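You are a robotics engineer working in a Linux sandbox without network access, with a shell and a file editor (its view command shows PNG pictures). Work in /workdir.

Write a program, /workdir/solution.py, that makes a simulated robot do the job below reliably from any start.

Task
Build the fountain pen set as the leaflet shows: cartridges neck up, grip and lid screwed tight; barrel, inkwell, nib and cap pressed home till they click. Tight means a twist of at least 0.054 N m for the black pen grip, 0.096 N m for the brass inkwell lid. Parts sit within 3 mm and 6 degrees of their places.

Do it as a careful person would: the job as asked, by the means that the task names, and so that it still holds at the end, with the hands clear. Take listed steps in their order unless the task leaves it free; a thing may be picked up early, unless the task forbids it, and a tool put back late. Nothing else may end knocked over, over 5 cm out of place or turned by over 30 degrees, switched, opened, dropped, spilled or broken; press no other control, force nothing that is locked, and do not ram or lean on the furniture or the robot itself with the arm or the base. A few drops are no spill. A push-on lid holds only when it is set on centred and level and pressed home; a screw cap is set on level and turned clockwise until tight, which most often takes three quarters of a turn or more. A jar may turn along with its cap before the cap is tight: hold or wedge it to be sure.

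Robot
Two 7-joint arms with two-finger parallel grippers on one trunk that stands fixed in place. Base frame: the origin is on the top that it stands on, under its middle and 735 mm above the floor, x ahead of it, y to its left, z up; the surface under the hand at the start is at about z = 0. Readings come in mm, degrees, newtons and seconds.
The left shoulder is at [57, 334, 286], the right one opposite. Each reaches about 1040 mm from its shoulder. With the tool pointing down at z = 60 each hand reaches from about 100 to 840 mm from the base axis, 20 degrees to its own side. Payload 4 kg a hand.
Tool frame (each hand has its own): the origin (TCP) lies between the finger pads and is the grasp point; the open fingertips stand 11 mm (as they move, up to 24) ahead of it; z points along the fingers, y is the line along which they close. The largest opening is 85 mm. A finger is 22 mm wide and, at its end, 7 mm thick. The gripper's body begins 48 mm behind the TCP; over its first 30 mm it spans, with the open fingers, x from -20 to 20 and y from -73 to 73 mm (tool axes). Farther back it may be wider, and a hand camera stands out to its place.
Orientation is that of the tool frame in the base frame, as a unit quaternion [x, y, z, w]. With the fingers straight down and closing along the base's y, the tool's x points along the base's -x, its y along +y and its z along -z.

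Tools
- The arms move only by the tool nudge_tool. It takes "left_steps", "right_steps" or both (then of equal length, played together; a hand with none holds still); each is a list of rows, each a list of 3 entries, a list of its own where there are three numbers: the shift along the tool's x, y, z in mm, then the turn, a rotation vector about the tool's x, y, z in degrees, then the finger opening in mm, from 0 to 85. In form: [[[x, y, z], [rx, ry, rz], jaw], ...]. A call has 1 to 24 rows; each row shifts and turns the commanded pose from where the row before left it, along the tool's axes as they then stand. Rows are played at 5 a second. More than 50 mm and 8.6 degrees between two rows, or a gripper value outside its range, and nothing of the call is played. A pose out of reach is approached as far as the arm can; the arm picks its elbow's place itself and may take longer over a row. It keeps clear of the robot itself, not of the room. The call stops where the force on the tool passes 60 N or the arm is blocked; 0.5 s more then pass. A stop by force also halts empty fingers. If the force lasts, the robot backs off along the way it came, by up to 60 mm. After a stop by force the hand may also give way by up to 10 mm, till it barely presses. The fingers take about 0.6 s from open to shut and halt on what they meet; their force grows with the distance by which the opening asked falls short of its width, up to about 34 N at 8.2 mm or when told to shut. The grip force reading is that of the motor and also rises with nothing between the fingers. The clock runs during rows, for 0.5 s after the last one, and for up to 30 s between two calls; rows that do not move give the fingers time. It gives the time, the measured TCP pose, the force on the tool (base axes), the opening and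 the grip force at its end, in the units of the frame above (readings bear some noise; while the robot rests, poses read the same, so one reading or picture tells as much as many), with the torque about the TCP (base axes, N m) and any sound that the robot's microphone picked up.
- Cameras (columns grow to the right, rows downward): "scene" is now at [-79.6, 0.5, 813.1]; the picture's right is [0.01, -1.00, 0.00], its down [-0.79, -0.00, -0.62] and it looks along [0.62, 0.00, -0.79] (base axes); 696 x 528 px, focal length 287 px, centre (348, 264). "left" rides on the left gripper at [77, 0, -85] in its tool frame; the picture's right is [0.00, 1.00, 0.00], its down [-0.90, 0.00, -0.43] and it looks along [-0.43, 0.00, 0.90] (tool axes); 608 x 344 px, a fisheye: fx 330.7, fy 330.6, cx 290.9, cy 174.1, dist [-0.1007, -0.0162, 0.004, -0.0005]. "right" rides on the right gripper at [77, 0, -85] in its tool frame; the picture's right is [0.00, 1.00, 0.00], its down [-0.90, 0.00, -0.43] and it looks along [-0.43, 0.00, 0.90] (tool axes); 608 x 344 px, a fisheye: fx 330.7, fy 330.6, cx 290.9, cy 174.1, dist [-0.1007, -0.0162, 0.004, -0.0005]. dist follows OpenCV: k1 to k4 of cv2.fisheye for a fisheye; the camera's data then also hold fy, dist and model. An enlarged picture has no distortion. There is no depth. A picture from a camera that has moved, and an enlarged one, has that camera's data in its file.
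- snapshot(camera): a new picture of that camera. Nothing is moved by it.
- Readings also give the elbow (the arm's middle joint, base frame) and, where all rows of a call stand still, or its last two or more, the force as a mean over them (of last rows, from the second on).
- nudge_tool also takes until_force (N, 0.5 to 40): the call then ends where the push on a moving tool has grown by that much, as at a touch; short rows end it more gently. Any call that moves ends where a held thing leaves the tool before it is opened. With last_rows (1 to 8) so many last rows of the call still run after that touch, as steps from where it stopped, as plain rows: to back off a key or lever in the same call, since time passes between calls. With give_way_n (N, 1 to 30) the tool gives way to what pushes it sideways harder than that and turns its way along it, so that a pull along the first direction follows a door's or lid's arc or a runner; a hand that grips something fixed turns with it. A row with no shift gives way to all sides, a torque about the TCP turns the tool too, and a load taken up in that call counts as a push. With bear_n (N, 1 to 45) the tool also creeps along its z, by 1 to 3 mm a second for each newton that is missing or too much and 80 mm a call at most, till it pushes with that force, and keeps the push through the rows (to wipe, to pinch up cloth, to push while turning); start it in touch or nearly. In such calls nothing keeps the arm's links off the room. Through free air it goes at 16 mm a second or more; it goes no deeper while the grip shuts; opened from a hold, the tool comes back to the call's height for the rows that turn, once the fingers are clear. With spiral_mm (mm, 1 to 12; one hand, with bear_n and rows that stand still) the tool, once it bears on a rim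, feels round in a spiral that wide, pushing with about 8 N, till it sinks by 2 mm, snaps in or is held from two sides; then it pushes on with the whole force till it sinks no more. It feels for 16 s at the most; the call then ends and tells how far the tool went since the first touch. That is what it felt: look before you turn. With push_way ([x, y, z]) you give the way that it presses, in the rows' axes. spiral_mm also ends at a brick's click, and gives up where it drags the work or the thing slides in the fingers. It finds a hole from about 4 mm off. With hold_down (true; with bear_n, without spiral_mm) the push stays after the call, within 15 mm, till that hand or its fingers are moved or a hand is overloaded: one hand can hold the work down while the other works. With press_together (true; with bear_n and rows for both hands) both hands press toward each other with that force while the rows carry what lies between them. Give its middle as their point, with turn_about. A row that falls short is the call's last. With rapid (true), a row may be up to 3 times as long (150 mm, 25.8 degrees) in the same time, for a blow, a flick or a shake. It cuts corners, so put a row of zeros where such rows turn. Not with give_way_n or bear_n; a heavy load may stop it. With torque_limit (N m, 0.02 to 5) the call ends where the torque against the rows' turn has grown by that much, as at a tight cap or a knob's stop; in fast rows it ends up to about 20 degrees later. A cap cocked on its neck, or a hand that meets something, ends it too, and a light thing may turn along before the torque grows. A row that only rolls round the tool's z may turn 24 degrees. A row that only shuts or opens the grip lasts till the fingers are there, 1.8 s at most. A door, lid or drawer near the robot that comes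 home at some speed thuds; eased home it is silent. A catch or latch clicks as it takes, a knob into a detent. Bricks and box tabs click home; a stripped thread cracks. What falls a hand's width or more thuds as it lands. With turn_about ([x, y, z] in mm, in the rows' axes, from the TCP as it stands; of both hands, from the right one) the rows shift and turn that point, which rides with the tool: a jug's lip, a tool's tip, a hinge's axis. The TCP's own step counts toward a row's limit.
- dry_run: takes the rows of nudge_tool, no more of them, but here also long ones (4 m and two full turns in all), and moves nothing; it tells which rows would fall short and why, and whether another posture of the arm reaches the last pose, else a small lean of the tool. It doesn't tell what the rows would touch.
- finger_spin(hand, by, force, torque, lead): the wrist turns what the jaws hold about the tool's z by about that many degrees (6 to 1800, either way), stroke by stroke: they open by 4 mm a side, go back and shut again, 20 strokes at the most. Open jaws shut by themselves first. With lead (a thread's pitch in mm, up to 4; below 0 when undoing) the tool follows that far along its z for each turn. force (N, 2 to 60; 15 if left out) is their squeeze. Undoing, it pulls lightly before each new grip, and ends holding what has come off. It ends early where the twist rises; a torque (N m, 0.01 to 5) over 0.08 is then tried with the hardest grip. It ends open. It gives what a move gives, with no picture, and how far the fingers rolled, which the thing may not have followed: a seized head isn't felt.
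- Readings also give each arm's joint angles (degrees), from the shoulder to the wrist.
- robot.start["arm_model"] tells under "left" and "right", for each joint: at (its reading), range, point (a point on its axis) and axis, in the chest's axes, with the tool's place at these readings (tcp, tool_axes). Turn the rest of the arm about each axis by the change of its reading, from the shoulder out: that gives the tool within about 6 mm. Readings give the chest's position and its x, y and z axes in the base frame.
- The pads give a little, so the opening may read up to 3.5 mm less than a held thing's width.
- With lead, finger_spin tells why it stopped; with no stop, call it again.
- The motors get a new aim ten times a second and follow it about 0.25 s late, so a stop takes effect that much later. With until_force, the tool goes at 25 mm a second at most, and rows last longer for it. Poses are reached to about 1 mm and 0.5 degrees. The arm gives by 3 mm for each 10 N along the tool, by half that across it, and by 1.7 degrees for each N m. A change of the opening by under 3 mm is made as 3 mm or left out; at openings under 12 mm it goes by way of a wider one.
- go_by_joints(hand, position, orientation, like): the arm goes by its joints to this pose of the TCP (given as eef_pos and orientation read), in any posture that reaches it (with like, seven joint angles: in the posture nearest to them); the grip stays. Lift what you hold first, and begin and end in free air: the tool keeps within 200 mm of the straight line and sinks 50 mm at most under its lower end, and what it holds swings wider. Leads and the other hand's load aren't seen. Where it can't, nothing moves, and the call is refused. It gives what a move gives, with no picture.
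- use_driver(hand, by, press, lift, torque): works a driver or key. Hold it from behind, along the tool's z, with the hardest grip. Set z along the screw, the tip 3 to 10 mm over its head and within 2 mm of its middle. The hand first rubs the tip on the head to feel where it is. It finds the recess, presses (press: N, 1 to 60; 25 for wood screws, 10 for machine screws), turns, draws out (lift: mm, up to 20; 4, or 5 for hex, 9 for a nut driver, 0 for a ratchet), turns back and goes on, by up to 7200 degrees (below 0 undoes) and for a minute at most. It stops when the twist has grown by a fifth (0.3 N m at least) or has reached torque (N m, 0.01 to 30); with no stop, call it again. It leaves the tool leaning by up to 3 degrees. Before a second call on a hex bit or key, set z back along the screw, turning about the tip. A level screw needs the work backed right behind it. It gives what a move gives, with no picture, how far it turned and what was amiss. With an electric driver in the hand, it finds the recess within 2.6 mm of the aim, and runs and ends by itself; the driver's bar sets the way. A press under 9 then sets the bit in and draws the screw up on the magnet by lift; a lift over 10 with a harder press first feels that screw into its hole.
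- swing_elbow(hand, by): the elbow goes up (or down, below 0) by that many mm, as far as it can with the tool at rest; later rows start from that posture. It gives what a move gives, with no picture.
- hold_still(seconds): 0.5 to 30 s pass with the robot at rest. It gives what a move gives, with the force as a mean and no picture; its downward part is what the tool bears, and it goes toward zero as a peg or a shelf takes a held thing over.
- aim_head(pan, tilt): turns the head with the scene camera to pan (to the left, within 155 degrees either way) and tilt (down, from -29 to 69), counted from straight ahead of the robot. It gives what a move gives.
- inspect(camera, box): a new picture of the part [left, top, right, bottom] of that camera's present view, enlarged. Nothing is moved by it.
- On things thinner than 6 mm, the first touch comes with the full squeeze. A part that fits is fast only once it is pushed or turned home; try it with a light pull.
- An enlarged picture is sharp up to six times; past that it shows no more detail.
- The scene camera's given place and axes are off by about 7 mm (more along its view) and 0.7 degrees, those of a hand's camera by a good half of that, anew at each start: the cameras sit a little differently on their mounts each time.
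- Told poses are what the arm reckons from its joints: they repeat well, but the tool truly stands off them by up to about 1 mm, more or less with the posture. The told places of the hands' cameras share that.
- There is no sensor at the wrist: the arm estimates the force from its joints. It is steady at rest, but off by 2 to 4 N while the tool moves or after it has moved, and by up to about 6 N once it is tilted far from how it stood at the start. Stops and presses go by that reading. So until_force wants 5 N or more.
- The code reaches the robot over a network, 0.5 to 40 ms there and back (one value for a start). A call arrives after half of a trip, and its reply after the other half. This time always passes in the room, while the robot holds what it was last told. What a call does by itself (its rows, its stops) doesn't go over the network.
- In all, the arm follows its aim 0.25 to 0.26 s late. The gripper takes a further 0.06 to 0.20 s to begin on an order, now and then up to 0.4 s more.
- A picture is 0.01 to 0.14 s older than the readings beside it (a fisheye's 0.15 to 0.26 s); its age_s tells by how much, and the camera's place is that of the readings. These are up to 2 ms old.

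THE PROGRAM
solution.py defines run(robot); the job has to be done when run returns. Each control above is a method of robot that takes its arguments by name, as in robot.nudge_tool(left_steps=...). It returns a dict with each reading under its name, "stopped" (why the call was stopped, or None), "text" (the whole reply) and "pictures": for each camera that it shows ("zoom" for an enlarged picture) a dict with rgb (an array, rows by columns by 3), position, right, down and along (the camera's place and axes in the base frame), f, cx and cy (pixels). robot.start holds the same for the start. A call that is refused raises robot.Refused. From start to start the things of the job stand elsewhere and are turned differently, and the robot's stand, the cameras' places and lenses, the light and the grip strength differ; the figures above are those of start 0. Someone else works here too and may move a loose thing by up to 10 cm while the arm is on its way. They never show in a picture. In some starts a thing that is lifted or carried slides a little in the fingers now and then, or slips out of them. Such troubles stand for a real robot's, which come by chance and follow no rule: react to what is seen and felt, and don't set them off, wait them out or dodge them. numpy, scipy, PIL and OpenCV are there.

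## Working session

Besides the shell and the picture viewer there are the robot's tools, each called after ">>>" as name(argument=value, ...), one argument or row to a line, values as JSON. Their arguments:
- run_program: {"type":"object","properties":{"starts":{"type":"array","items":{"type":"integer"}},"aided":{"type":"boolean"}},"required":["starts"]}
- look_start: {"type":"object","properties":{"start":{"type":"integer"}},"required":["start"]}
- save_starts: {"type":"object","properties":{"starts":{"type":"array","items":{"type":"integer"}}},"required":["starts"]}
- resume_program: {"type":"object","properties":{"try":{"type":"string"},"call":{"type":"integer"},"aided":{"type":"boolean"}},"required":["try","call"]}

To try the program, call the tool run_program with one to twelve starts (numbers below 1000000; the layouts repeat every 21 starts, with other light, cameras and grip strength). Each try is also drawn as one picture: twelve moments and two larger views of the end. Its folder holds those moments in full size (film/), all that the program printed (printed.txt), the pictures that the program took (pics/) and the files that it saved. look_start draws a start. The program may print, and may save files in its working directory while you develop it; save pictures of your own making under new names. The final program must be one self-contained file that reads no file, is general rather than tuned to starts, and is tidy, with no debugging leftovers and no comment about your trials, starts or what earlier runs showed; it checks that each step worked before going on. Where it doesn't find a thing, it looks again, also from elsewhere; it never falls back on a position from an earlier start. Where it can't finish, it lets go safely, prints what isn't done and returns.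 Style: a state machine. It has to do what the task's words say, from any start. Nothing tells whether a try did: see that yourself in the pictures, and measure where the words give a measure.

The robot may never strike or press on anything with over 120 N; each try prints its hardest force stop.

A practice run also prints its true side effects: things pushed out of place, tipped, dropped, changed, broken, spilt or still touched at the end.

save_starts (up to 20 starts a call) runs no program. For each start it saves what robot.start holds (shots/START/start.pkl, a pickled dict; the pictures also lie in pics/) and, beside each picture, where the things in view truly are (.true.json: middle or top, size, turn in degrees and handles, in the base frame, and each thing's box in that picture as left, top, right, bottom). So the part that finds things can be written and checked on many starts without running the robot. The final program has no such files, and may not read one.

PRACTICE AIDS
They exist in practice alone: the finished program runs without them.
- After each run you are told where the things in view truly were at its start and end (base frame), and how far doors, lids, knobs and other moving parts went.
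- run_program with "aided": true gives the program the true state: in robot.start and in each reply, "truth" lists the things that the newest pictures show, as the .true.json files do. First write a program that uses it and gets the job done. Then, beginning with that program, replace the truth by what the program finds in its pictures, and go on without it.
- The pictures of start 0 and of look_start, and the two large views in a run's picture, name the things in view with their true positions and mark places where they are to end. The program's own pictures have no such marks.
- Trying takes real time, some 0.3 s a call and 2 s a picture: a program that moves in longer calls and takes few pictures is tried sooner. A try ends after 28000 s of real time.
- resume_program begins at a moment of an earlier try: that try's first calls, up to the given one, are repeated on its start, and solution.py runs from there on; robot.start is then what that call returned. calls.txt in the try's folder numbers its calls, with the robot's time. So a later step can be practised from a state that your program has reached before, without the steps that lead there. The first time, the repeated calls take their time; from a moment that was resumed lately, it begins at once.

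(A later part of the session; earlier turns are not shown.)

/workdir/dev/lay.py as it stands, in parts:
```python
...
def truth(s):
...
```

>>> run_program(
  starts=[1,4,5,6,7,8,10,11],
  aided=true,
)

```text
start 1: the program ran to its end; ended at 114 s after 62 calls; force stops 0; side effects: set barrel is still touched; picture: runs/024_start1/film.png
truly, at the start (base frame, mm): green marble stand middle [237.0, 92.0, 33.0], turned -77.0 degrees; ink cartridge middle [235.0, -207.0, 46.0], turned -90.0 degrees; ink cartridge middle [235.0, -252.0, 46.0], turned -90.0 degrees; ink cartridge middle [235.0, -297.0, 46.0], turned -90.0 degrees; six-sided pen barrel middle [375.0, 20.0, 44.0], turned -90.0 degrees; black pen grip middle [270.0, -139.0, 16.0], turned 109.0 degrees; gold pen nib middle [375.0, 130.0, 30.0], turned -90.0 degrees; peach pen cap middle [265.0, 259.0, 17.0], turned -131.0 degrees; blue inkwell middle [430.0, -54.0, 29.0], turned 37.0 degrees; brass inkwell lid middle [354.0, -349.0, 16.0], turned 99.0 degrees; pen set leaflet middle [572.0, -50.0, 133.0], turned -90.0 degrees; cream craft board middle [305.0, -50.0, 12.0], turned -90.0 degrees
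truly, at the end (base frame, mm): green marble stand middle [237.0, 92.0, 33.0], turned -77.0 degrees; ink cartridge middle [235.0, -207.0, 46.0], turned -90.0 degrees; ink cartridge middle [235.0, -252.0, 46.0], turned -90.0 degrees; ink cartridge middle [235.0, -297.0, 46.0], turned -90.0 degrees; six-sided pen barrel middle [330.0, 100.0, 153.0], turned -79.0 degrees; black pen grip middle [270.0, -139.0, 16.0], turned 109.0 degrees; gold pen nib middle [375.0, 130.0, 30.0], turned -90.0 degrees; peach pen cap middle [265.0, 259.0, 17.0], turned -131.0 degrees; blue inkwell middle [430.0, -54.0, 29.0], turned 37.0 degrees; brass inkwell lid middle [354.0, -349.0, 16.0], turned 99.0 degrees; cream craft board middle [305.0, -50.0, 12.0], turned -90.0 degrees; orange t-shirt middle [211.0, 537.0, 38.0], its own corners (two of the hem, then the upper outer ends) [[138.0, 537.0, 1.0], [210.0, 551.0, 1.0], [264.0, 444.0, 1.0], [162.0, 622.0, 1.0]], the middle of its top edge [290.0, 528.0, 7.0], 19% lying open; pen set leaflet middle [572.0, -50.0, 133.0], turned -90.0 degrees
left [329.8 539.9 300.1] [-40.5, 5.8, -2.7, 101.8, 0.3, 72.4, 37.7] 6.5 None
right [ 330.5 -540.4  300. ] [-33.8, 5.7, 4.6, 101.9, -0.3, 72.4, 38.4] 12.3 None
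cap right swing -7 q7 -23 [-0.5  0.7  2.1] None [265.0, 259.0, 17.0] [265. 259.  17.]
stand left swing -55 q7 42 [-0.9  0.3 -0.9] None [237.0, 92.0, 33.0] [237.  92.  33.]
nib left swing 15 q7 -24 [0.  0.7 0.8] None [375.0, 130.0, 30.0] [375. 130.  30.]
barrel left swing 106 q7 -105 [ 0.7 -0.2  0.3] None [375.0, 20.0, 44.0] [375.  20.  44.]
grip right swing -53 q7 -61 [ 1.3  0.2 -0.1] None [270.0, -139.0, 16.0] [ 270. -139.   16.]
inkwell right swing 110 q7 76 [ 1.1 -0.6  0.1] None [430.0, -54.0, 29.0] [430. -54.  29.]
lid right swing -30 q7 -34 [-0.1 -0.5 -0.8] None [354.0, -349.0, 16.0] [ 354. -349.   16.]
cart left swing -87 q7 62 [-0.4  0.8 -0.7] None None [ 235. -207.   46.]
b0 98 [-0.1  0.2 36.6] -90.0 1 w 17.3 []
b1 101 [-0.4 -0.5 36.4] -90.0 1 w 17.3 []
b2 104 [ 0.4 -1.3 36.5] -150.0 1 w 17.3 []
b3 107 [-1.2 -0.2 36.4] -90.0 1 w 17.3 []
b4 110 [ 0.4 -0.2 36.9] -150.0 1 w 17.3 []
b5 114 [ 0.1  0.8 35.7] -79.0 0 w 16.7 []
{'stand': [237.0, 92.0, 33.0], 'cartridge': [235.0, -297.0, 46.0], 'barrel': [330.0, 100.0, 153.0], 'grip': [270.0, -139.0, 16.0], 'nib': [375.0, 130.0, 30.0], 'cap': [265.0, 259.0, 17.0], 'inkwell': [430.0, -54.0, 29.0], 'lid': [354.0, -349.0, 16.0], 'leaflet': [572.0, -50.0, 133.0], 'board': [305.0, -50.0, 12.0], 't-shirt': [211.0, 537.0, 38.0]}

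start 4: the program ran to its end; ended at 109 s after 60 calls; force stops 0; side effects: set barrel is still touched; picture: runs/024_start4/film.png
truly, at the start (base frame, mm): green marble stand middle [239.0, 84.0, 33.0], turned 6.0 degrees; ink cartridge middle [235.0, -107.0, 46.0], turned -90.0 degrees; ink cartridge middle [235.0, -152.0, 46.0], turned -90.0 degrees; ink cartridge middle [235.0, -197.0, 46.0], turned -90.0 degrees; six-sided pen barrel middle [375.0, 120.0, 44.0], turned -90.0 degrees; black pen grip middle [445.0, -19.0, 16.0], turned 175.0 degrees; gold pen nib middle [375.0, 230.0, 30.0], turned -90.0 degrees; peach pen cap middle [240.0, 176.0, 17.0], turned -135.0 degrees; blue inkwell middle [287.0, 203.0, 29.0], turned -179.0 degrees; brass inkwell lid middle [406.0, -250.0, 16.0], turned 57.0 degrees; pen set leaflet middle [572.0, 33.0, 133.0], turned -90.0 degrees; cream craft board middle [305.0, 50.0, 12.0], turned -90.0 degrees; orange t-shirt middle [211.0, 637.0, 38.0], its own corners (two of the hem, then the upper outer ends) [[138.0, 637.0, 1.0], [210.0, 651.0, 1.0], [264.0, 544.0, 1.0], [162.0, 722.0, 1.0]], the middle of its top edge [290.0, 628.0, 7.0], 19% lying open
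truly, at the end (base frame, mm): green marble stand middle [239.0, 84.0, 33.0], turned 6.0 degrees; ink cartridge middle [235.0, -107.0, 46.0], turned -90.0 degrees; ink cartridge middle [235.0, -152.0, 46.0], turned -90.0 degrees; ink cartridge middle [235.0, -197.0, 46.0], turned -90.0 degrees; six-sided pen barrel middle [330.0, 100.0, 155.0], turned -90.0 degrees; black pen grip middle [445.0, -19.0, 16.0], turned 175.0 degrees; gold pen nib middle [375.0, 230.0, 30.0], turned -90.0 degrees; peach pen cap middle [236.0, 172.0, 17.0], turned -135.0 degrees; blue inkwell middle [287.0, 203.0, 29.0], turned -179.0 degrees; brass inkwell lid middle [406.0, -250.0, 16.0], turned 57.0 degrees; cream craft board middle [305.0, 50.0, 12.0], turned -90.0 degrees; pen set leaflet middle [572.0, 33.0, 133.0], turned -90.0 degrees; orange t-shirt middle [211.0, 637.0, 38.0], its own corners (two of the hem, then the upper outer ends) [[138.0, 637.0, 1.0], [210.0, 651.0, 1.0], [264.0, 544.0, 1.0], [162.0, 722.0, 1.0]], the middle of its top edge [290.0, 628.0, 7.0], 19% lying open
left [330.1 539.6 300. ] [-32.3, 5.5, 6.2, 102.1, -0.5, 72.4, 38.6] 7.5 None
right [ 329.8 -540.1  300.1] [-36.3, 5.6, 1.8, 102.0, 0.0, 72.2, 38.4] 13.1 None
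cap right swing 80 q7 54 [4.3 0.5 2.7] None [240.0, 176.0, 17.0] [240. 176.  17.]
stand left swing -20 q7 6 [-0.2  0.1  1.7] None [239.0, 84.0, 33.0] [239.  84.  33.]
nib left swing 32 q7 -39 [1.  1.  0.6] None [375.0, 230.0, 30.0] [375. 230.  30.]
barrel left swing -105 q7 75 [0.  0.9 0.5] None [375.0, 120.0, 44.0] [375. 120.  44.]
grip right swing 110 q7 87 [-0.4 -2.5 -1.6] None [445.0, -19.0, 16.0] [445. -19.  16.]
inkwell right swing -62 q7 -63 [ 0.2 -0.7  0.4] None [287.0, 203.0, 29.0] [287. 203.  29.]
lid right swing -110 q7 -95 [ 2.6  1.8 -1. ] None [406.0, -250.0, 16.0] [ 406. -250.   16.]
cart right swing 95 q7 89 [ 0.4  0.7 -1.6] None None [ 235. -107.   46.]
b0 93 [ 0.4 -0.2 36.5] -90.0 1 w 17.1 []
b1 95 [ 0.2  0.3 36.3] -90.0 1 w 17.1 []
b2 98 [ 0.3  0.5 36.2] -150.0 1 w 17.1 []
b3 102 [-0.1  0.5 36.3] -90.0 1 w 17.1 []
b4 106 [-0.2  0.2 36.3] -150.0 1 w 17.1 []
b5 109 [-0.1 -0.3 36.2] -90.0 1 w 17.1 []
{'stand': [239.0, 84.0, 33.0], 'cartridge': [235.0, -197.0, 46.0], 'barrel': [330.0, 100.0, 155.0], 'grip': [445.0, -19.0, 16.0], 'nib': [375.0, 230.0, 30.0], 'cap': [236.0, 172.0, 17.0], 'inkwell': [287.0, 203.0, 29.0], 'lid': [406.0, -250.0, 16.0], 'leaflet': [572.0, 33.0, 133.0], 'board': [305.0, 50.0, 12.0], 't-shirt': [211.0, 637.0, 38.0]}

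start 5: the program ran to its end; ended at 108 s after 62 calls; force stops 0; side effects: set barrel is still touched; picture: runs/024_start5/film.png
truly, at the start (base frame, mm): green marble stand middle [290.0, 103.0, 33.0], turned -49.0 degrees; ink cartridge middle [285.0, -257.0, 46.0], turned -90.0 degrees; ink cartridge middle [285.0, -302.0, 46.0], turned -90.0 degrees; ink cartridge middle [285.0, -347.0, 46.0], turned -90.0 degrees; six-sided pen barrel middle [425.0, -30.0, 44.0], turned -90.0 degrees; black pen grip middle [463.0, 41.0, 16.0], turned 45.0 degrees; gold pen nib middle [425.0, 80.0, 30.0], turned -90.0 degrees; peach pen cap middle [452.0, 157.0, 17.0], turned 114.0 degrees; blue inkwell middle [475.0, -150.0, 29.0], turned -79.0 degrees; brass inkwell lid middle [439.0, -359.0, 16.0], turned 98.0 degrees; pen set leaflet middle [626.0, -140.0, 133.0], turned -89.0 degrees; cream craft board middle [355.0, -100.0, 12.0], turned -90.0 degrees
truly, at the end (base frame, mm): green marble stand middle [290.0, 103.0, 33.0], turned -49.0 degrees; ink cartridge middle [285.0, -257.0, 46.0], turned -90.0 degrees; ink cartridge middle [285.0, -302.0, 46.0], turned -90.0 degrees; ink cartridge middle [285.0, -347.0, 46.0], turned -90.0 degrees; six-sided pen barrel middle [329.0, 101.0, 153.0], turned -107.0 degrees; black pen grip middle [463.0, 41.0, 16.0], turned 45.0 degrees; gold pen nib middle [425.0, 80.0, 30.0], turned -90.0 degrees; peach pen cap middle [452.0, 157.0, 17.0], turned 114.0 degrees; blue inkwell middle [475.0, -150.0, 29.0], turned -79.0 degrees; brass inkwell lid middle [439.0, -359.0, 16.0], turned 98.0 degrees; cream craft board middle [355.0, -100.0, 12.0], turned -90.0 degrees; orange t-shirt middle [261.0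, 487.0, 38.0], its own corners (two of the hem, then the upper outer ends) [[188.0, 487.0, 1.0], [260.0, 501.0, 1.0], [314.0, 394.0, 1.0], [212.0, 572.0, 1.0]], the middle of its top edge [340.0, 478.0, 7.0], 19% lying open; pen set leaflet middle [626.0, -140.0, 133.0], turned -89.0 degrees
left [329.6 539.7 299.6] [-33.8, 5.7, 4.8, 102.0, -0.6, 72.4, 38.9] 5.7 None
right [ 330.3 -539.7  300. ] [-39.5, 5.6, -1.7, 102.0, 0.3, 72.1, 37.8] 11.4 None
cap left swing -110 q7 92 [ 1.2  0.8 -0.3] None [452.0, 157.0, 17.0] [452. 157.  17.]
stand left swing 103 q7 -102 [0.4 0.2 0. ] None [290.0, 103.0, 33.0] [290. 103.  33.]
nib left swing -73 q7 55 [ 0.1 -0.7 -0.2] None [425.0, 80.0, 30.0] [425.  80.  30.]
barrel left swing -110 q7 87 [-0.   0.   0.8] None [425.0, -30.0, 44.0] [425. -30.  44.]
grip right swing 110 q7 88 [ 1.1 -0.1  2.4] None [463.0, 41.0, 16.0] [463.  41.  16.]
inkwell right swing 110 q7 89 [ 0.6 -0.2  0.3] None [475.0, -150.0, 29.0] [ 475. -150.   29.]
lid right swing -109 q7 -95 [ 0.  -1.2  0.2] None [439.0, -359.0, 16.0] [ 439. -359.   16.]
cart left swing 99 q7 -109 [ 0.3 -0.6  0.9] None None [ 285. -257.   46.]
b0 94 [ 0.8  0.3 36.7] -90.0 1 w 17.3 []
b1 96 [ 0.5  0.3 36.7] -91.0 0 w 17.3 []
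b2 99 [ 1.1  0.5 36.3] -150.0 0 w 17.3 []
b3 102 [ 0.6  0.6 36. ] -90.0 0 w 17.3 []
b4 105 [ 1.2 -0.5 35.9] -167.0 0 w 16.3 []
b5 108 [ 1.3 -0.1 35.9] -107.0 0 w 16.3 []
{'stand': [290.0, 103.0, 33.0], 'cartridge': [285.0, -347.0, 46.0], 'barrel': [329.0, 101.0, 153.0], 'grip': [463.0, 41.0, 16.0], 'nib': [425.0, 80.0, 30.0], 'cap': [452.0, 157.0, 17.0], 'inkwell': [475.0, -150.0, 29.0], 'lid': [439.0, -359.0, 16.0], 'leaflet': [626.0, -140.0, 133.0], 'board': [355.0, -100.0, 12.0], 't-shirt': [261.0, 487.0, 38.0]}

start 6: the program ran to its end; ended at 92 s after 59 calls; force stops 0; side effects: set barrel is still touched; picture: runs/024_start6/film.png
truly, at the start (base frame, mm): green marble stand middle [240.0, 88.0, 33.0], turned 69.0 degrees; ink cartridge middle [235.0, -107.0, 46.0], turned -90.0 degrees; ink cartridge middle [235.0, -152.0, 46.0], turned -90.0 degrees; ink cartridge middle [235.0, -197.0, 46.0], turned -90.0 degrees; six-sided pen barrel middle [375.0, 120.0, 44.0], turned -90.0 degrees; black pen grip middle [305.0, 225.0, 16.0], turned -36.0 degrees; gold pen nib middle [375.0, 230.0, 30.0], turned -90.0 degrees; peach pen cap middle [438.0, 296.0, 17.0], turned 55.0 degrees; blue inkwell middle [399.0, 52.0, 29.0], turned 116.0 degrees; brass inkwell lid middle [415.0, -185.0, 16.0], turned -63.0 degrees; pen set leaflet middle [572.0, 50.0, 133.0], turned -90.0 degrees; cream craft board middle [305.0, 50.0, 12.0], turned -90.0 degrees
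truly, at the end (base frame, mm): green marble stand middle [240.0, 88.0, 33.0], turned 69.0 degrees; ink cartridge middle [235.0, -107.0, 46.0], turned -90.0 degrees; ink cartridge middle [235.0, -152.0, 46.0], turned -90.0 degrees; ink cartridge middle [235.0, -197.0, 46.0], turned -90.0 degrees; six-sided pen barrel middle [330.0, 101.0, 153.0], turned -78.0 degrees; black pen grip middle [305.0, 225.0, 16.0], turned -36.0 degrees; gold pen nib middle [375.0, 230.0, 30.0], turned -90.0 degrees; peach pen cap middle [438.0, 296.0, 17.0], turned 55.0 degrees; blue inkwell middle [399.0, 52.0, 29.0], turned 116.0 degrees; brass inkwell lid middle [415.0, -185.0, 16.0], turned -63.0 degrees; cream craft board middle [305.0, 50.0, 12.0], turned -90.0 degrees; pen set leaflet middle [572.0, 50.0, 133.0], turned -90.0 degrees; orange t-shirt middle [211.0, 637.0, 38.0], its own corners (two of the hem, then the upper outer ends) [[137.0, 637.0, 1.0], [210.0, 651.0, 1.0], [264.0, 544.0, 1.0], [161.0, 722.0, 1.0]], the middle of its top edge [290.0, 628.0, 7.0], 19% lying open
left [329.9 539.6 299.7] [-41.5, 5.8, -3.6, 101.8, 0.2, 72.4, 37.8] 5.7 None
right [ 329.8 -539.8  299.6] [-36.7, 5.9, 1.8, 101.8, -0.4, 72.6, 38.6] 11.4 None
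cap left swing 110 q7 -109 [ 0.6 -0.1 -0.4] None [438.0, 296.0, 17.0] [438. 296.  17.]
stand left swing 25 q7 -36 [ 0.2 -0.3  0.2] None [240.0, 88.0, 33.0] [240.  88.  33.]
nib left swing 61 q7 -67 [ 0.4 -0.5  1.4] None [375.0, 230.0, 30.0] [375. 230.  30.]
barrel left swing -95 q7 64 [0.  0.3 1. ] None [375.0, 120.0, 44.0] [375. 120.  44.]
grip right swing -71 q7 -85 [ 0.1 -1.4 -4.6] None [305.0, 225.0, 16.0] [305. 225.  16.]
inkwell right swing 111 q7 71 [-1.2 -0.4 -0.5] None [399.0, 52.0, 29.0] [399.  52.  29.]
lid right swing 105 q7 60 [-0.9 -1.2 -0.4] None [415.0, -185.0, 16.0] [ 415. -185.   16.]
cart right swing -5 q7 -24 [ 0.4  0.9 -0.6] None None [ 235. -107.   46.]
b0 77 [ 0.5  0.3 35.8] -90.0 1 w 17.3 []
b1 79 [ 0.7 -0.2 35.7] -90.0 0 w 17.3 []
b2 82 [ 1.  -0.  35.7] -139.0 1 w 16.8 []
b3 85 [ 0.3  0.2 35.3] -79.0 0 w 16.8 []
b4 88 [ 1.4  0.3 35.7] -139.0 0 w 16.8 []
b5 91 [ 0.7  0.4 35.2] -78.0 0 w 16.8 []
{'stand': [240.0, 88.0, 33.0], 'cartridge': [235.0, -197.0, 46.0], 'barrel': [330.0, 101.0, 153.0], 'grip': [305.0, 225.0, 16.0], 'nib': [375.0, 230.0, 30.0], 'cap': [438.0, 296.0, 17.0], 'inkwell': [399.0, 52.0, 29.0], 'lid': [415.0, -185.0, 16.0], 'leaflet': [572.0, 50.0, 133.0], 'board': [305.0, 50.0, 12.0], 't-shirt': [211.0, 637.0, 38.0]}

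start 7: the program ran to its end; ended at 117 s after 61 calls; force stops 0; side effects: set barrel is still touched; picture: runs/024_start7/film.png
truly, at the start (base frame, mm): green marble stand middle [245.0, 120.0, 33.0], turned -89.0 degrees; ink cartridge middle [233.0, -146.0, 46.0], turned -89.0 degrees; ink cartridge middle [234.0, -191.0, 46.0], turned -89.0 degrees; ink cartridge middle [234.0, -236.0, 46.0], turned -89.0 degrees; six-sided pen barrel middle [370.0, 83.0, 44.0], turned -89.0 degrees; black pen grip middle [362.0, 46.0, 16.0], turned 24.0 degrees; gold pen nib middle [369.0, 193.0, 30.0], turned -89.0 degrees; peach pen cap middle [296.0, 316.0, 17.0], turned 10.0 degrees; blue inkwell middle [430.0, -51.0, 29.0], turned 21.0 degrees; brass inkwell lid middle [272.0, -255.0, 16.0], turned 159.0 degrees; pen set leaflet middle [576.0, -14.0, 133.0], turned -90.0 degrees; cream craft board middle [301.0, 12.0, 12.0], turned -89.0 degrees
truly, at the end (base frame, mm): green marble stand middle [245.0, 120.0, 33.0], turned -89.0 degrees; ink cartridge middle [233.0, -146.0, 46.0], turned -89.0 degrees; ink cartridge middle [234.0, -191.0, 46.0], turned -89.0 degrees; ink cartridge middle [234.0, -236.0, 46.0], turned -89.0 degrees; six-sided pen barrel middle [329.0, 101.0, 153.0], turned -89.0 degrees; black pen grip middle [362.0, 46.0, 16.0], turned 24.0 degrees; gold pen nib middle [369.0, 193.0, 30.0], turned -89.0 degrees; peach pen cap middle [302.0, 317.0, 17.0], turned 10.0 degrees; blue inkwell middle [430.0, -51.0, 29.0], turned 21.0 degrees; brass inkwell lid middle [272.0, -255.0, 16.0], turned 159.0 degrees; cream craft board middle [301.0, 12.0, 12.0], turned -89.0 degrees; pen set leaflet middle [576.0, -14.0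, 133.0], turned -90.0 degrees; orange t-shirt middle [211.0, 587.0, 38.0], its own corners (two of the hem, then the upper outer ends) [[138.0, 587.0, 1.0], [210.0, 601.0, 1.0], [264.0, 494.0, 1.0], [162.0, 672.0, 1.0]], the middle of its top edge [290.0, 578.0, 7.0], 19% lying open
left [330.3 540.3 299.4] [-37.0, 5.9, 1.4, 101.8, -0.2, 72.5, 38.5] 6.6 None
right [ 330.2 -539.9  299.5] [-33.1, 5.7, 5.5, 102.0, -0.6, 72.3, 38.8] 12.3 None
cap right swing -37 q7 -45 [-0.4 -0.1 -0.2] None [296.0, 316.0, 17.0] [296. 316.  17.]
stand left swing -79 q7 69 [ 0.7 -0.5 -0.6] None [245.0, 120.0, 33.0] [245. 120.  33.]
nib left swing 71 q7 -71 [-0.1  0.3 -0.8] None [369.0, 193.0, 30.0] [367.8 193.2  30. ]
barrel left swing -71 q7 50 [ 0.9 -0.2  0.2] None [370.0, 83.0, 44.0] [369.8  83.2  44. ]
grip right swing 92 q7 69 [ 2.1 -0.6  1.3] None [362.0, 46.0, 16.0] [362.  46.  16.]
inkwell right swing 109 q7 85 [-0.   0.8  0.4] None [430.0, -51.0, 29.0] [430. -51.  29.]
lid left swing 16 q7 -35 [-1.4  0.8 -2.5] None [272.0, -255.0, 16.0] [ 272. -255.   16.]
cart right swing 95 q7 84 [ 1.2  0.8 -0.5] None None [ 233.8 -146.2   46. ]
b0 101 [ 0.7  0.6 37. ] -89.0 1 w 17.1 []
b1 103 [ 0.8  0.1 36.8] -89.0 1 w 17.1 []
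b2 106 [ 1.  -0.2 37. ] -149.0 1 w 17.1 []
b3 110 [ 0.5  0.9 37.1] -89.0 0 w 17.1 []
b4 112 [ 1.5 -0.  37.4] -149.0 1 w 17.1 []
b5 116 [ 0.8 -0.  37. ] -89.0 0 w 17.1 []
{'stand': [245.0, 120.0, 33.0], 'cartridge': [234.0, -236.0, 46.0], 'barrel': [329.0, 101.0, 153.0], 'grip': [362.0, 46.0, 16.0], 'nib': [369.0, 193.0, 30.0], 'cap': [302.0, 317.0, 17.0], 'inkwell': [430.0, -51.0, 29.0], 'lid': [272.0, -255.0, 16.0], 'leaflet': [576.0, -14.0, 133.0], 'board': [301.0, 12.0, 12.0], 't-shirt': [211.0, 587.0, 38.0]}

start 8: the program ran to its end; ended at 104 s after 62 calls; force stops 0; side effects: set barrel is still touched; picture: runs/024_start8/film.png
truly, at the start (base frame, mm): green marble stand middle [288.0, 180.0, 33.0], turned -89.0 degrees; ink cartridge middle [253.0, -196.0, 46.0], turned -94.0 degrees; ink cartridge middle [250.0, -241.0, 46.0], turned -94.0 degrees; ink cartridge middle [246.0, -286.0, 46.0], turned -94.0 degrees; six-sided pen barrel middle [408.0, 21.0, 44.0], turned -94.0 degrees; black pen grip middle [320.0, -196.0, 16.0], turned 7.0 degrees; gold pen nib middle [416.0, 130.0, 30.0], turned -94.0 degrees; peach pen cap middle [406.0, 211.0, 17.0], turned 134.0 degrees; blue inkwell middle [458.0, -80.0, 29.0], turned 28.0 degrees; brass inkwell lid middle [354.0, -359.0, 16.0], turned -44.0 degrees; pen set leaflet middle [630.0, -72.0, 133.0], turned -89.0 degrees; cream craft board middle [334.0, -44.0, 12.0], turned -94.0 degrees
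truly, at the end (base frame, mm): green marble stand middle [288.0, 180.0, 33.0], turned -89.0 degrees; ink cartridge middle [253.0, -196.0, 46.0], turned -94.0 degrees; ink cartridge middle [250.0, -241.0, 46.0], turned -94.0 degrees; ink cartridge middle [246.0, -286.0, 46.0], turned -94.0 degrees; six-sided pen barrel middle [329.0, 101.0, 154.0], turned -94.0 degrees; black pen grip middle [320.0, -196.0, 16.0], turned 7.0 degrees; gold pen nib middle [416.0, 130.0, 30.0], turned -94.0 degrees; peach pen cap middle [406.0, 211.0, 17.0], turned 134.0 degrees; blue inkwell middle [458.0, -80.0, 29.0], turned 28.0 degrees; brass inkwell lid middle [354.0, -359.0, 16.0], turned -44.0 degrees; cream craft board middle [334.0, -44.0, 12.0], turned -94.0 degrees; orange t-shirt middle [261.0, 537.0, 38.0], its own corners (two of the hem, then the upper outer ends) [[188.0, 537.0, 1.0], [260.0, 551.0, 1.0], [314.0, 444.0, 1.0], [212.0, 622.0, 1.0]], the middle of its top edge [340.0, 528.0, 7.0], 19% lying open; pen set leaflet middle [630.0, -72.0, 133.0], turned -89.0 degrees
left [329.9 540.2 300.3] [-31.8, 5.8, 7.0, 101.8, -0.7, 72.7, 39.2] 6.3 None
right [ 330.2 -540.5  299.6] [-41.0, 6.1, -3.3, 101.5, 0.3, 72.6, 37.6] 12.2 None
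cap left swing 110 q7 -94 [ 2.1  0.7 -1. ] None [406.0, 211.0, 17.0] [406. 211.  17.]
stand left swing 93 q7 -89 [0.  0.6 0.3] None [288.0, 180.0, 33.0] [288. 180.  33.]
nib left swing 109 q7 -93 [ 0.6  0.2 -0.5] None [416.0, 130.0, 30.0] [416.4 130.7  30. ]
barrel left swing -110 q7 94 [0.7 0.1 0.5] None [408.0, 21.0, 44.0] [408.7  20.9  44. ]
grip right swing 67 q7 54 [ 0.7  0.7 -1.1] None [320.0, -196.0, 16.0] [ 320. -196.   16.]
inkwell right swing 109 q7 87 [ 0.6 -0.1  0.3] None [458.0, -80.0, 29.0] [458. -80.  29.]
lid right swing -94 q7 -86 [ 0.  -0.8  0. ] None [354.0, -359.0, 16.0] [ 354. -359.   16.]
cart left swing 92 q7 -105 [-0.8  0.6 -1. ] None None [ 253.2 -195.7   46. ]
b0 89 [ 0.8 -0.2 36.4] -94.0 1 w 17.3 []
b1 91 [ 0.2  0.2 36.2] -94.0 1 w 17.3 []
b2 94 [ 0.3 -0.6 36.7] -154.0 1 w 17.3 []
b3 97 [ 0.6 -0.5 36. ] -94.0 0 w 17.3 []
b4 100 [-0.  -1.3 35.6] -154.0 1 w 17.3 []
b5 103 [ 0.3 -0.7 35.4] -94.0 0 w 17.3 []
{'stand': [288.0, 180.0, 33.0], 'cartridge': [246.0, -286.0, 46.0], 'barrel': [329.0, 101.0, 154.0], 'grip': [320.0, -196.0, 16.0], 'nib': [416.0, 130.0, 30.0], 'cap': [406.0, 211.0, 17.0], 'inkwell': [458.0, -80.0, 29.0], 'lid': [354.0, -359.0, 16.0], 'leaflet': [630.0, -72.0, 133.0], 'board': [334.0, -44.0, 12.0], 't-shirt': [261.0, 537.0, 38.0]}

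start 10: the program ran to its end; ended at 96 s after 58 calls; force stops 0; side effects: none; picture: runs/024_start10/film.png
truly, at the start (base frame, mm): green marble stand middle [323.0, 279.0, 33.0], turned 167.0 degrees; ink cartridge middle [235.0, -207.0, 46.0], turned -90.0 degrees; ink cartridge middle [235.0, -252.0, 46.0], turned -90.0 degrees; ink cartridge middle [235.0, -297.0, 46.0], turned -90.0 degrees; six-sided pen barrel middle [375.0, 20.0, 44.0], turned -90.0 degrees; black pen grip middle [443.0, -122.0, 16.0], turned -78.0 degrees; gold pen nib middle [375.0, 130.0, 30.0], turned -90.0 degrees; peach pen cap middle [360.0, 173.0, 17.0], turned -52.0 degrees; blue inkwell middle [395.0, -234.0, 29.0], turned 98.0 degrees; brass inkwell lid middle [236.0, -354.0, 16.0], turned 165.0 degrees; pen set leaflet middle [575.0, -45.0, 133.0], turned -88.0 degrees; cream craft board middle [305.0, -50.0, 12.0], turned -90.0 degrees; orange t-shirt middle [211.0, 537.0, 38.0], its own corners (two of the hem, then the upper outer ends) [[138.0, 537.0, 1.0], [210.0, 551.0, 1.0], [264.0, 444.0, 1.0], [162.0, 622.0, 1.0]], the middle of its top edge [290.0, 528.0, 7.0], 19% lying open
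truly, at the end (base frame, mm): green marble stand middle [323.0, 279.0, 33.0], turned 167.0 degrees; ink cartridge middle [235.0, -207.0, 46.0], turned -90.0 degrees; ink cartridge middle [235.0, -252.0, 46.0], turned -90.0 degrees; ink cartridge middle [235.0, -297.0, 46.0], turned -90.0 degrees; six-sided pen barrel middle [314.0, 91.0, 44.0], turned -24.0 degrees; black pen grip middle [443.0, -122.0, 16.0], turned -78.0 degrees; gold pen nib middle [375.0, 130.0, 30.0], turned -90.0 degrees; peach pen cap middle [361.0, 171.0, 17.0], turned -52.0 degrees; blue inkwell middle [395.0, -234.0, 29.0], turned 98.0 degrees; brass inkwell lid middle [236.0, -354.0, 16.0], turned 165.0 degrees; cream craft board middle [305.0, -50.0, 12.0], turned -90.0 degrees; orange t-shirt middle [211.0, 537.0, 38.0], its own corners (two of the hem, then the upper outer ends) [[138.0, 537.0, 1.0], [210.0, 551.0, 1.0], [264.0, 444.0, 1.0], [162.0, 622.0, 1.0]], the middle of its top edge [290.0, 528.0, 7.0], 19% lying open; pen set leaflet middle [575.0, -45.0, 133.0], turned -88.0 degrees
left [329.9 539.5 299.9] [-35.5, 5.8, 3.0, 101.8, -0.4, 72.6, 38.8] 6.6 None
right [ 329.5 -540.2  299.9] [-34.0, 5.7, 4.6, 101.9, -0.5, 72.5, 38.8] 12.4 None
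cap left swing -79 q7 63 [ 2.3  1.6 -1.5] None [360.0, 173.0, 17.0] [360. 173.  17.]
stand left swing 1 q7 -3 [-0.3 -0.2  0.5] None [323.0, 279.0, 33.0] [323. 279.  33.]
nib left swing -87 q7 68 [ 0.3 -0.2  0.5] None [375.0, 130.0, 30.0] [375. 130.  30.]
barrel left swing -52 q7 37 [0.4 0.1 0.3] None [375.0, 20.0, 44.0] [375.  20.  44.]
grip right swing 77 q7 60 [ 0.7 -0.7 -0.1] None [443.0, -122.0, 16.0] [ 443. -122.   16.]
inkwell right swing 110 q7 91 [ 0.3 -0.4  1.2] None [395.0, -234.0, 29.0] [ 395. -234.   29.]
lid right swing -28 q7 -26 [-0.1  0.  -0.1] None [236.0, -354.0, 16.0] [ 236. -354.   16.]
cart left swing -48 q7 28 [ 1.2 -0.4  0.5] None None [ 235. -207.   46.]
b0 85 [-1.   0.6 36.7] -90.0 0 w 17.2 []
b1 86 [-1.5  0.1 36.3] -90.0 1 w 17.2 []
b2 90 [-1.5  0.6 36.4] -149.0 1 w 17.2 []
b3 93 [-2.  -0.3 35.8] -90.0 0 w 17.2 []
b4 95 [ 39.6 -11.8 147.6] -24.0 0 w 0.0 ['thud']
{'stand': [323.0, 279.0, 33.0], 'cartridge': [235.0, -297.0, 46.0], 'barrel': [314.0, 91.0, 44.0], 'grip': [443.0, -122.0, 16.0], 'nib': [375.0, 130.0, 30.0], 'cap': [361.0, 171.0, 17.0], 'inkwell': [395.0, -234.0, 29.0], 'lid': [236.0, -354.0, 16.0], 'leaflet': [575.0, -45.0, 133.0], 'board': [305.0, -50.0, 12.0], 't-shirt': [211.0, 537.0, 38.0]}

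start 11: the program ran to its end; ended at 105 s after 62 calls; force stops 0; side effects: set barrel is still touched; picture: runs/024_start11/film.png
truly, at the start (base frame, mm): green marble stand middle [310.0, 187.0, 33.0], turned -165.0 degrees; ink cartridge middle [285.0, -257.0, 46.0], turned -90.0 degrees; ink cartridge middle [285.0, -302.0, 46.0], turned -90.0 degrees; ink cartridge middle [285.0, -347.0, 46.0], turned -90.0 degrees; six-sided pen barrel middle [425.0, -30.0, 44.0], turned -90.0 degrees; black pen grip middle [338.0, -215.0, 16.0], turned -132.0 degrees; gold pen nib middle [425.0, 80.0, 30.0], turned -90.0 degrees; peach pen cap middle [496.0, 151.0, 17.0], turned -160.0 degrees; blue inkwell middle [415.0, -169.0, 29.0], turned 128.0 degrees; brass inkwell lid middle [487.0, -326.0, 16.0], turned -28.0 degrees; pen set leaflet middle [622.0, -100.0, 133.0], turned -90.0 degrees; cream craft board middle [355.0, -100.0, 12.0], turned -90.0 degrees
truly, at the end (base frame, mm): green marble stand middle [310.0, 187.0, 33.0], turned -165.0 degrees; ink cartridge middle [285.0, -257.0, 46.0], turned -90.0 degrees; ink cartridge middle [285.0, -302.0, 46.0], turned -90.0 degrees; ink cartridge middle [285.0, -347.0, 46.0], turned -90.0 degrees; six-sided pen barrel middle [330.0, 100.0, 155.0], turned -90.0 degrees; black pen grip middle [338.0, -215.0, 16.0], turned -132.0 degrees; gold pen nib middle [425.0, 80.0, 30.0], turned -90.0 degrees; peach pen cap middle [496.0, 151.0, 17.0], turned -160.0 degrees; blue inkwell middle [415.0, -169.0, 29.0], turned 128.0 degrees; brass inkwell lid middle [487.0, -326.0, 16.0], turned -28.0 degrees; cream craft board middle [355.0, -100.0, 12.0], turned -90.0 degrees; orange t-shirt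 middle [261.0, 487.0, 38.0], its own corners (two of the hem, then the upper outer ends) [[187.0, 487.0, 1.0], [260.0, 501.0, 1.0], [314.0, 394.0, 1.0], [211.0, 572.0, 1.0]], the middle of its top edge [340.0, 478.0, 7.0], 19% lying open; pen set leaflet middle [622.0, -100.0, 133.0], turned -90.0 degrees
left [329.7 539.8 299.7] [-32.1, 5.6, 6.6, 102.0, -0.6, 72.4, 38.9] 5.8 None
right [ 329.7 -540.2  300. ] [-36.4, 5.6, 2.3, 102.0, -0.5, 72.3, 38.8] 11.8 None
cap left swing -80 q7 64 [1.2 0.5 1.4] None [496.0, 151.0, 17.0] [496. 151.  17.]
stand left swing 82 q7 -82 [-0.5  0.1 -0.2] None [310.0, 187.0, 33.0] [310. 187.  33.]
nib left swing -92 q7 70 [-0.2  0.5 -0.8] None [425.0, 80.0, 30.0] [425.  80.  30.]
barrel left swing -110 q7 88 [ 0.  -0.3 -0.2] None [425.0, -30.0, 44.0] [425. -30.  44.]
grip right swing 105 q7 93 [-0.2 -0.2 -1.2] None [338.0, -215.0, 16.0] [ 338. -215.   16.]
inkwell right swing 69 q7 58 [ 0.2 -0.2 -0.9] None [415.0, -169.0, 29.0] [ 415. -169.   29.]
lid right swing -98 q7 -84 [-0.8  0.4 -0.8] None [487.0, -326.0, 16.0] [ 487. -326.   16.]
cart left swing 12 q7 -27 [ 1.7 -0.3 -1.8] None None [ 285. -257.   46.]
b0 90 [-0.  -0.6 35.7] -90.0 0 w 17.3 []
b1 92 [-0.5 -0.1 35.7] -90.0 1 w 17.3 []
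b2 95 [ 0.7 -0.1 35.9] -150.0 1 w 17.3 []
b3 98 [-0.  -0.1 34.7] -90.0 1 w 17.3 []
b4 101 [ 0.5 -0.8 35.4] -150.0 0 w 17.3 []
b5 104 [-0.5 -0.1 35. ] -90.0 1 w 17.3 []
{'stand': [310.0, 187.0, 33.0], 'cartridge': [285.0, -347.0, 46.0], 'barrel': [330.0, 100.0, 155.0], 'grip': [338.0, -215.0, 16.0], 'nib': [425.0, 80.0, 30.0], 'cap': [496.0, 151.0, 17.0], 'inkwell': [415.0, -169.0, 29.0], 'lid': [487.0, -326.0, 16.0], 'leaflet': [622.0, -100.0, 133.0], 'board': [355.0, -100.0, 12.0], 't-shirt': [261.0, 487.0, 38.0]}
```

```bash
cd /workdir
cat runs/024_start10/calls.txt | tail -15 | cut -c1-400; cat dev/mont.py; ls runs/024_start10 runs/024_start10/pics | head -80
```

```text
44 70.4 s inspect
45 75.5 s nudge_tool
46 80.4 s nudge_tool
47 81.0 s inspect
48 83.3 s nudge_tool
49 84.6 s nudge_tool
50 85.2 s inspect
51 86.5 s nudge_tool
52 87.1 s inspect
53 89.8 s nudge_tool
54 90.4 s inspect
55 93.1 s nudge_tool
56 93.7 s inspect
57 95.2 s nudge_tool
58 95.8 s inspect
import sys
from PIL import Image
cols=int(sys.argv[1]); ims=[Image.open(f).convert('RGB') for f in sys.argv[2:]]
w=max(i.width for i in ims); h=max(i.height for i in ims)
m=Image.new('RGB',(w*cols,h*((len(ims)+cols-1)//cols)))
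for k,i in enumerate(ims): m.paste(i,((k%cols)*w,(k//cols)*h))
if m.width>1900: m=m.resize((1900,int(m.height*1900/m.width)),Image.LANCZOS)
m.save('/tmp/a.png')
runs/024_start10:
b0.pkl
b1.pkl
b2.pkl
b3.pkl
b4.pkl
b_pre.pkl
barrel_far.pkl
barrel_near.pkl
cal_left.pkl
cal_right.pkl
calls.txt
cap_far.pkl
cap_near.pkl
cart_far.pkl
cart_near.pkl
film
film.png
grip_far.pkl
grip_near.pkl
inkwell_far.pkl
inkwell_near.pkl
lid_far.pkl
lid_near.pkl
nib_far.pkl
nib_near.pkl
pics
printed.txt
scene.pkl
sl.pkl
solution.py
sr.pkl
stand_far.pkl
stand_near.pkl

runs/024_start10/pics:
000_left.json
000_left.png
000_right.json
000_right.png
000_scene.json
000_scene.png
006_scene.json
006_scene.png
007_zoom.json
007_zoom.png
008_zoom.json
008_zoom.png
010_zoom.json
010_zoom.png
013_zoom.json
013_zoom.png
015_zoom.json
015_zoom.png
018_zoom.json
018_zoom.png
020_zoom.json
020_zoom.png
023_zoom.json
023_zoom.png
025_zoom.json
025_zoom.png
027_zoom.json
027_zoom.png
030_zoom.json
030_zoom.png
034_zoom.json
034_zoom.png
036_zoom.json
036_zoom.png
038_zoom.json
038_zoom.png
041_zoom.json
041_zoom.png
043_zoom.json
043_zoom.png
046_zoom.json
046_zoom.png
048_zoom.json
048_zoom.png
```

View /workdir/runs/024_start10/film.png

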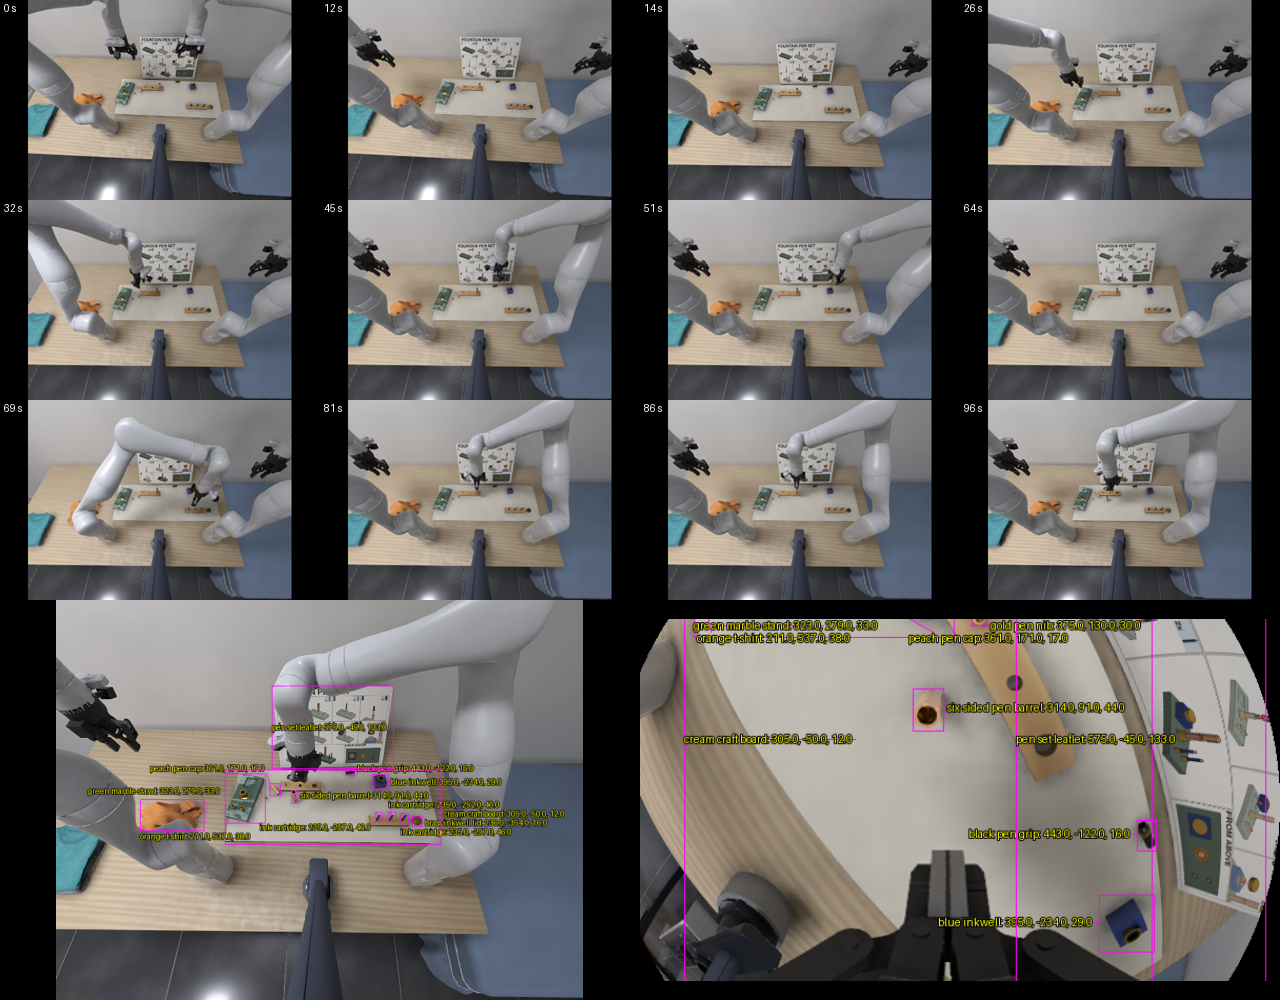

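```bash
cd /workdir; cat > dev/pk.py <<'E'
import pickle,glob,sys,numpy as np,cv2
RUNS=sorted(glob.glob('/workdir/runs/02[34]_start*'),key=lambda p:int(p.split('start')[1]))
def load(r,n):
    try: return pickle.load(open(f'{r}/{n}.pkl','rb'))
    except FileNotFoundError: return None
def sheet(ims,cols,out='/tmp/a.png',maxw=1900):
    h=max(i.shape[0] for i in ims); w=max(i.shape[1] for i in ims); rows=-(-len(ims)//cols)
    m=np.zeros((h*rows,w*cols,3),np.uint8)
    for k,i in enumerate(ims): m[k//cols*h:k//cols*h+i.shape[0],k%cols*w:k%cols*w+i.shape[1]]=i if i.ndim==3 else i[...,None]
    if m.shape[1]>maxw: m=cv2.resize(m,(maxw,int(m.shape[0]*maxw/m.shape[1])),interpolation=cv2.INTER_AREA)
    cv2.imwrite(out,m[...,::-1])
E
cd dev; python3 -c "
from pk import *
sheet([load(r,n)['rgb'] for r in RUNS[:3] for n in('sl','sr')],2)
d=load(RUNS[0],'sl'); print({k:v for k,v in d.items() if k not in('rgb','truth','T','reading')})
"
```

```text
{'position': array([-9.190e+01, -1.000e-01,  7.999e+02]), 'right': array([-0.0015, -1.    ,  0.    ]), 'down': array([-0.8833,  0.0013, -0.4689]), 'along': array([ 4.689e-01, -7.000e-04, -8.833e-01]), 'f': 1016.3, 'cx': 620.9, 'cy': 226.5, 'age_s': 0.025, 'cam': 'scene'}
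```

View /tmp/a.png

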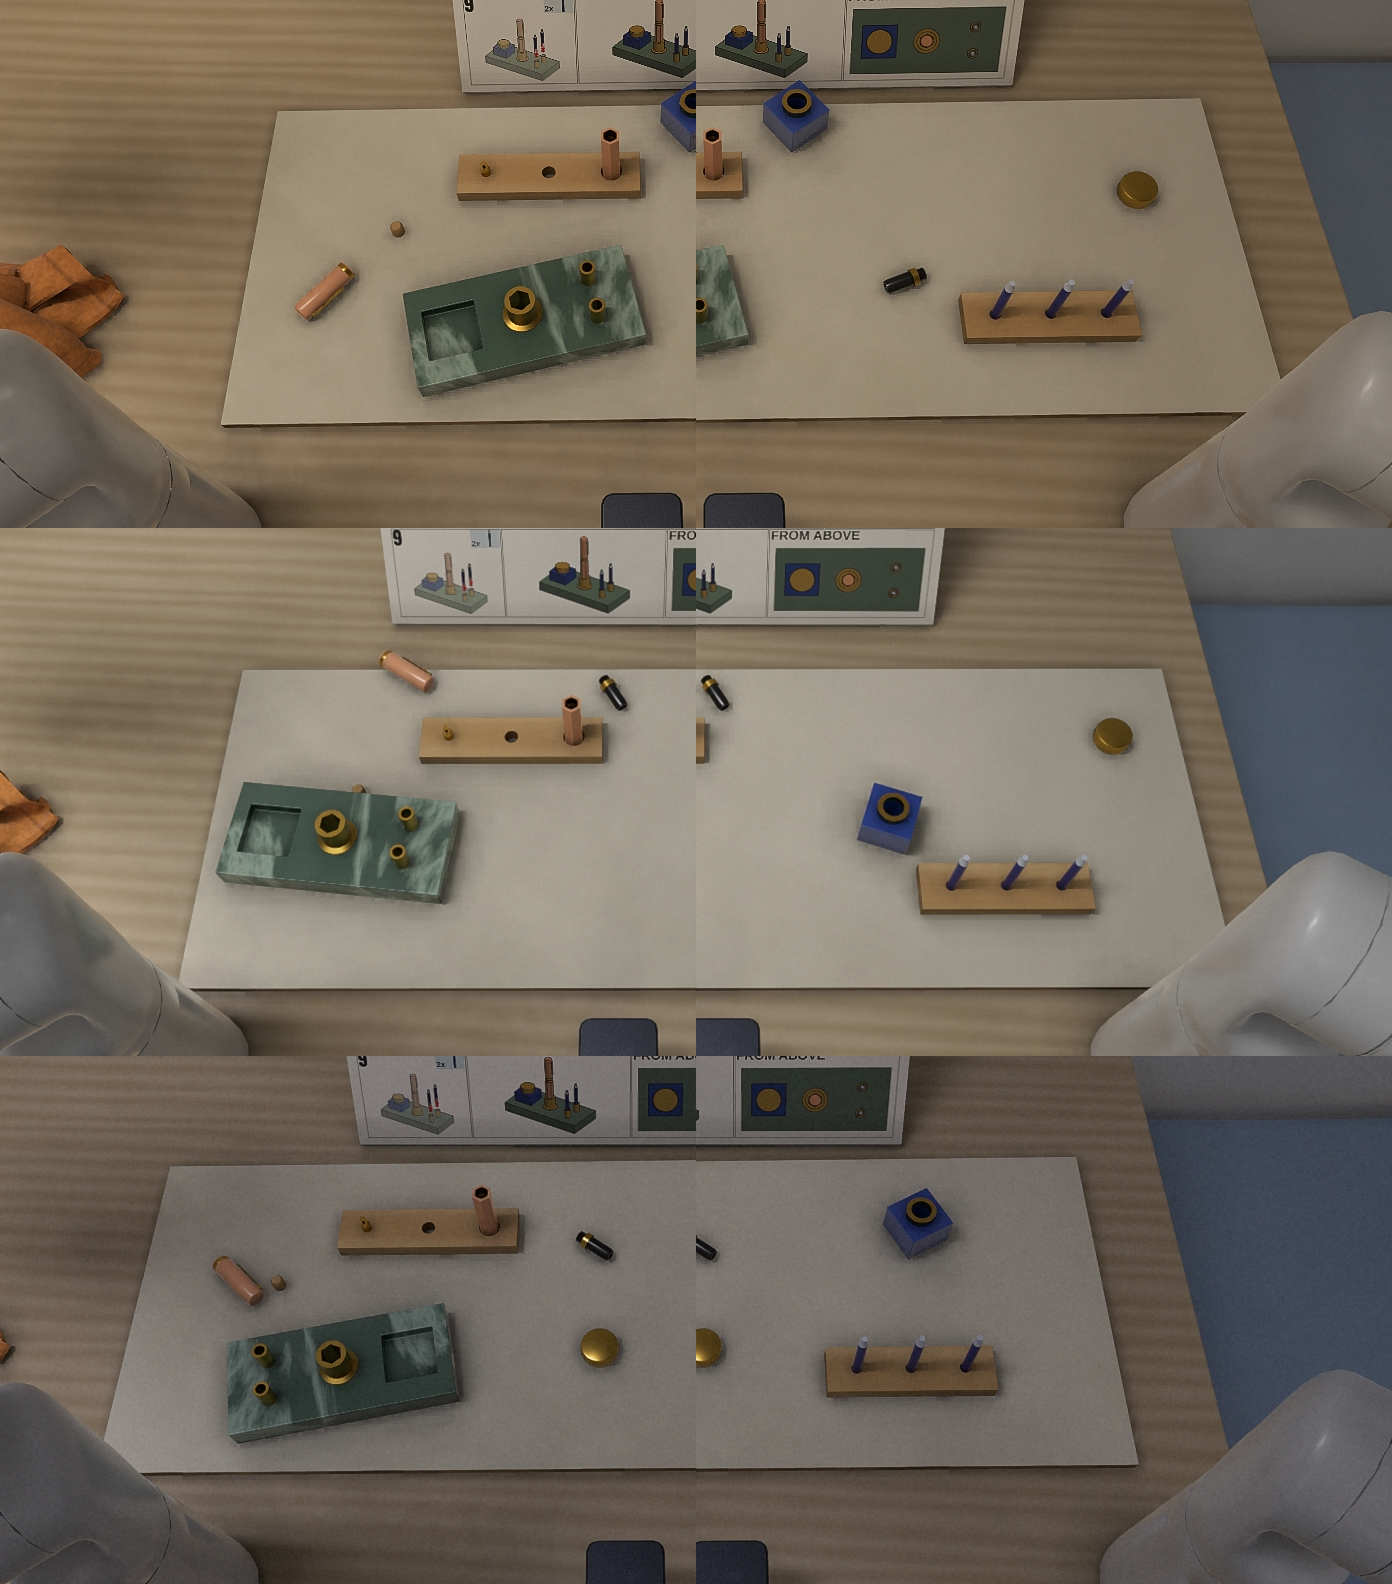

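```bash
cd /workdir/dev; python3 -c "
from pk import *
N='cap stand nib barrel grip inkwell lid cart'.split()
sheet([cv2.resize(load(r,n+'_near')['rgb'],(300,300),interpolation=cv2.INTER_AREA) for n in N for r in RUNS[0:12:2]+[RUNS[-1]]],6)
"
```

```text
(no output)
```

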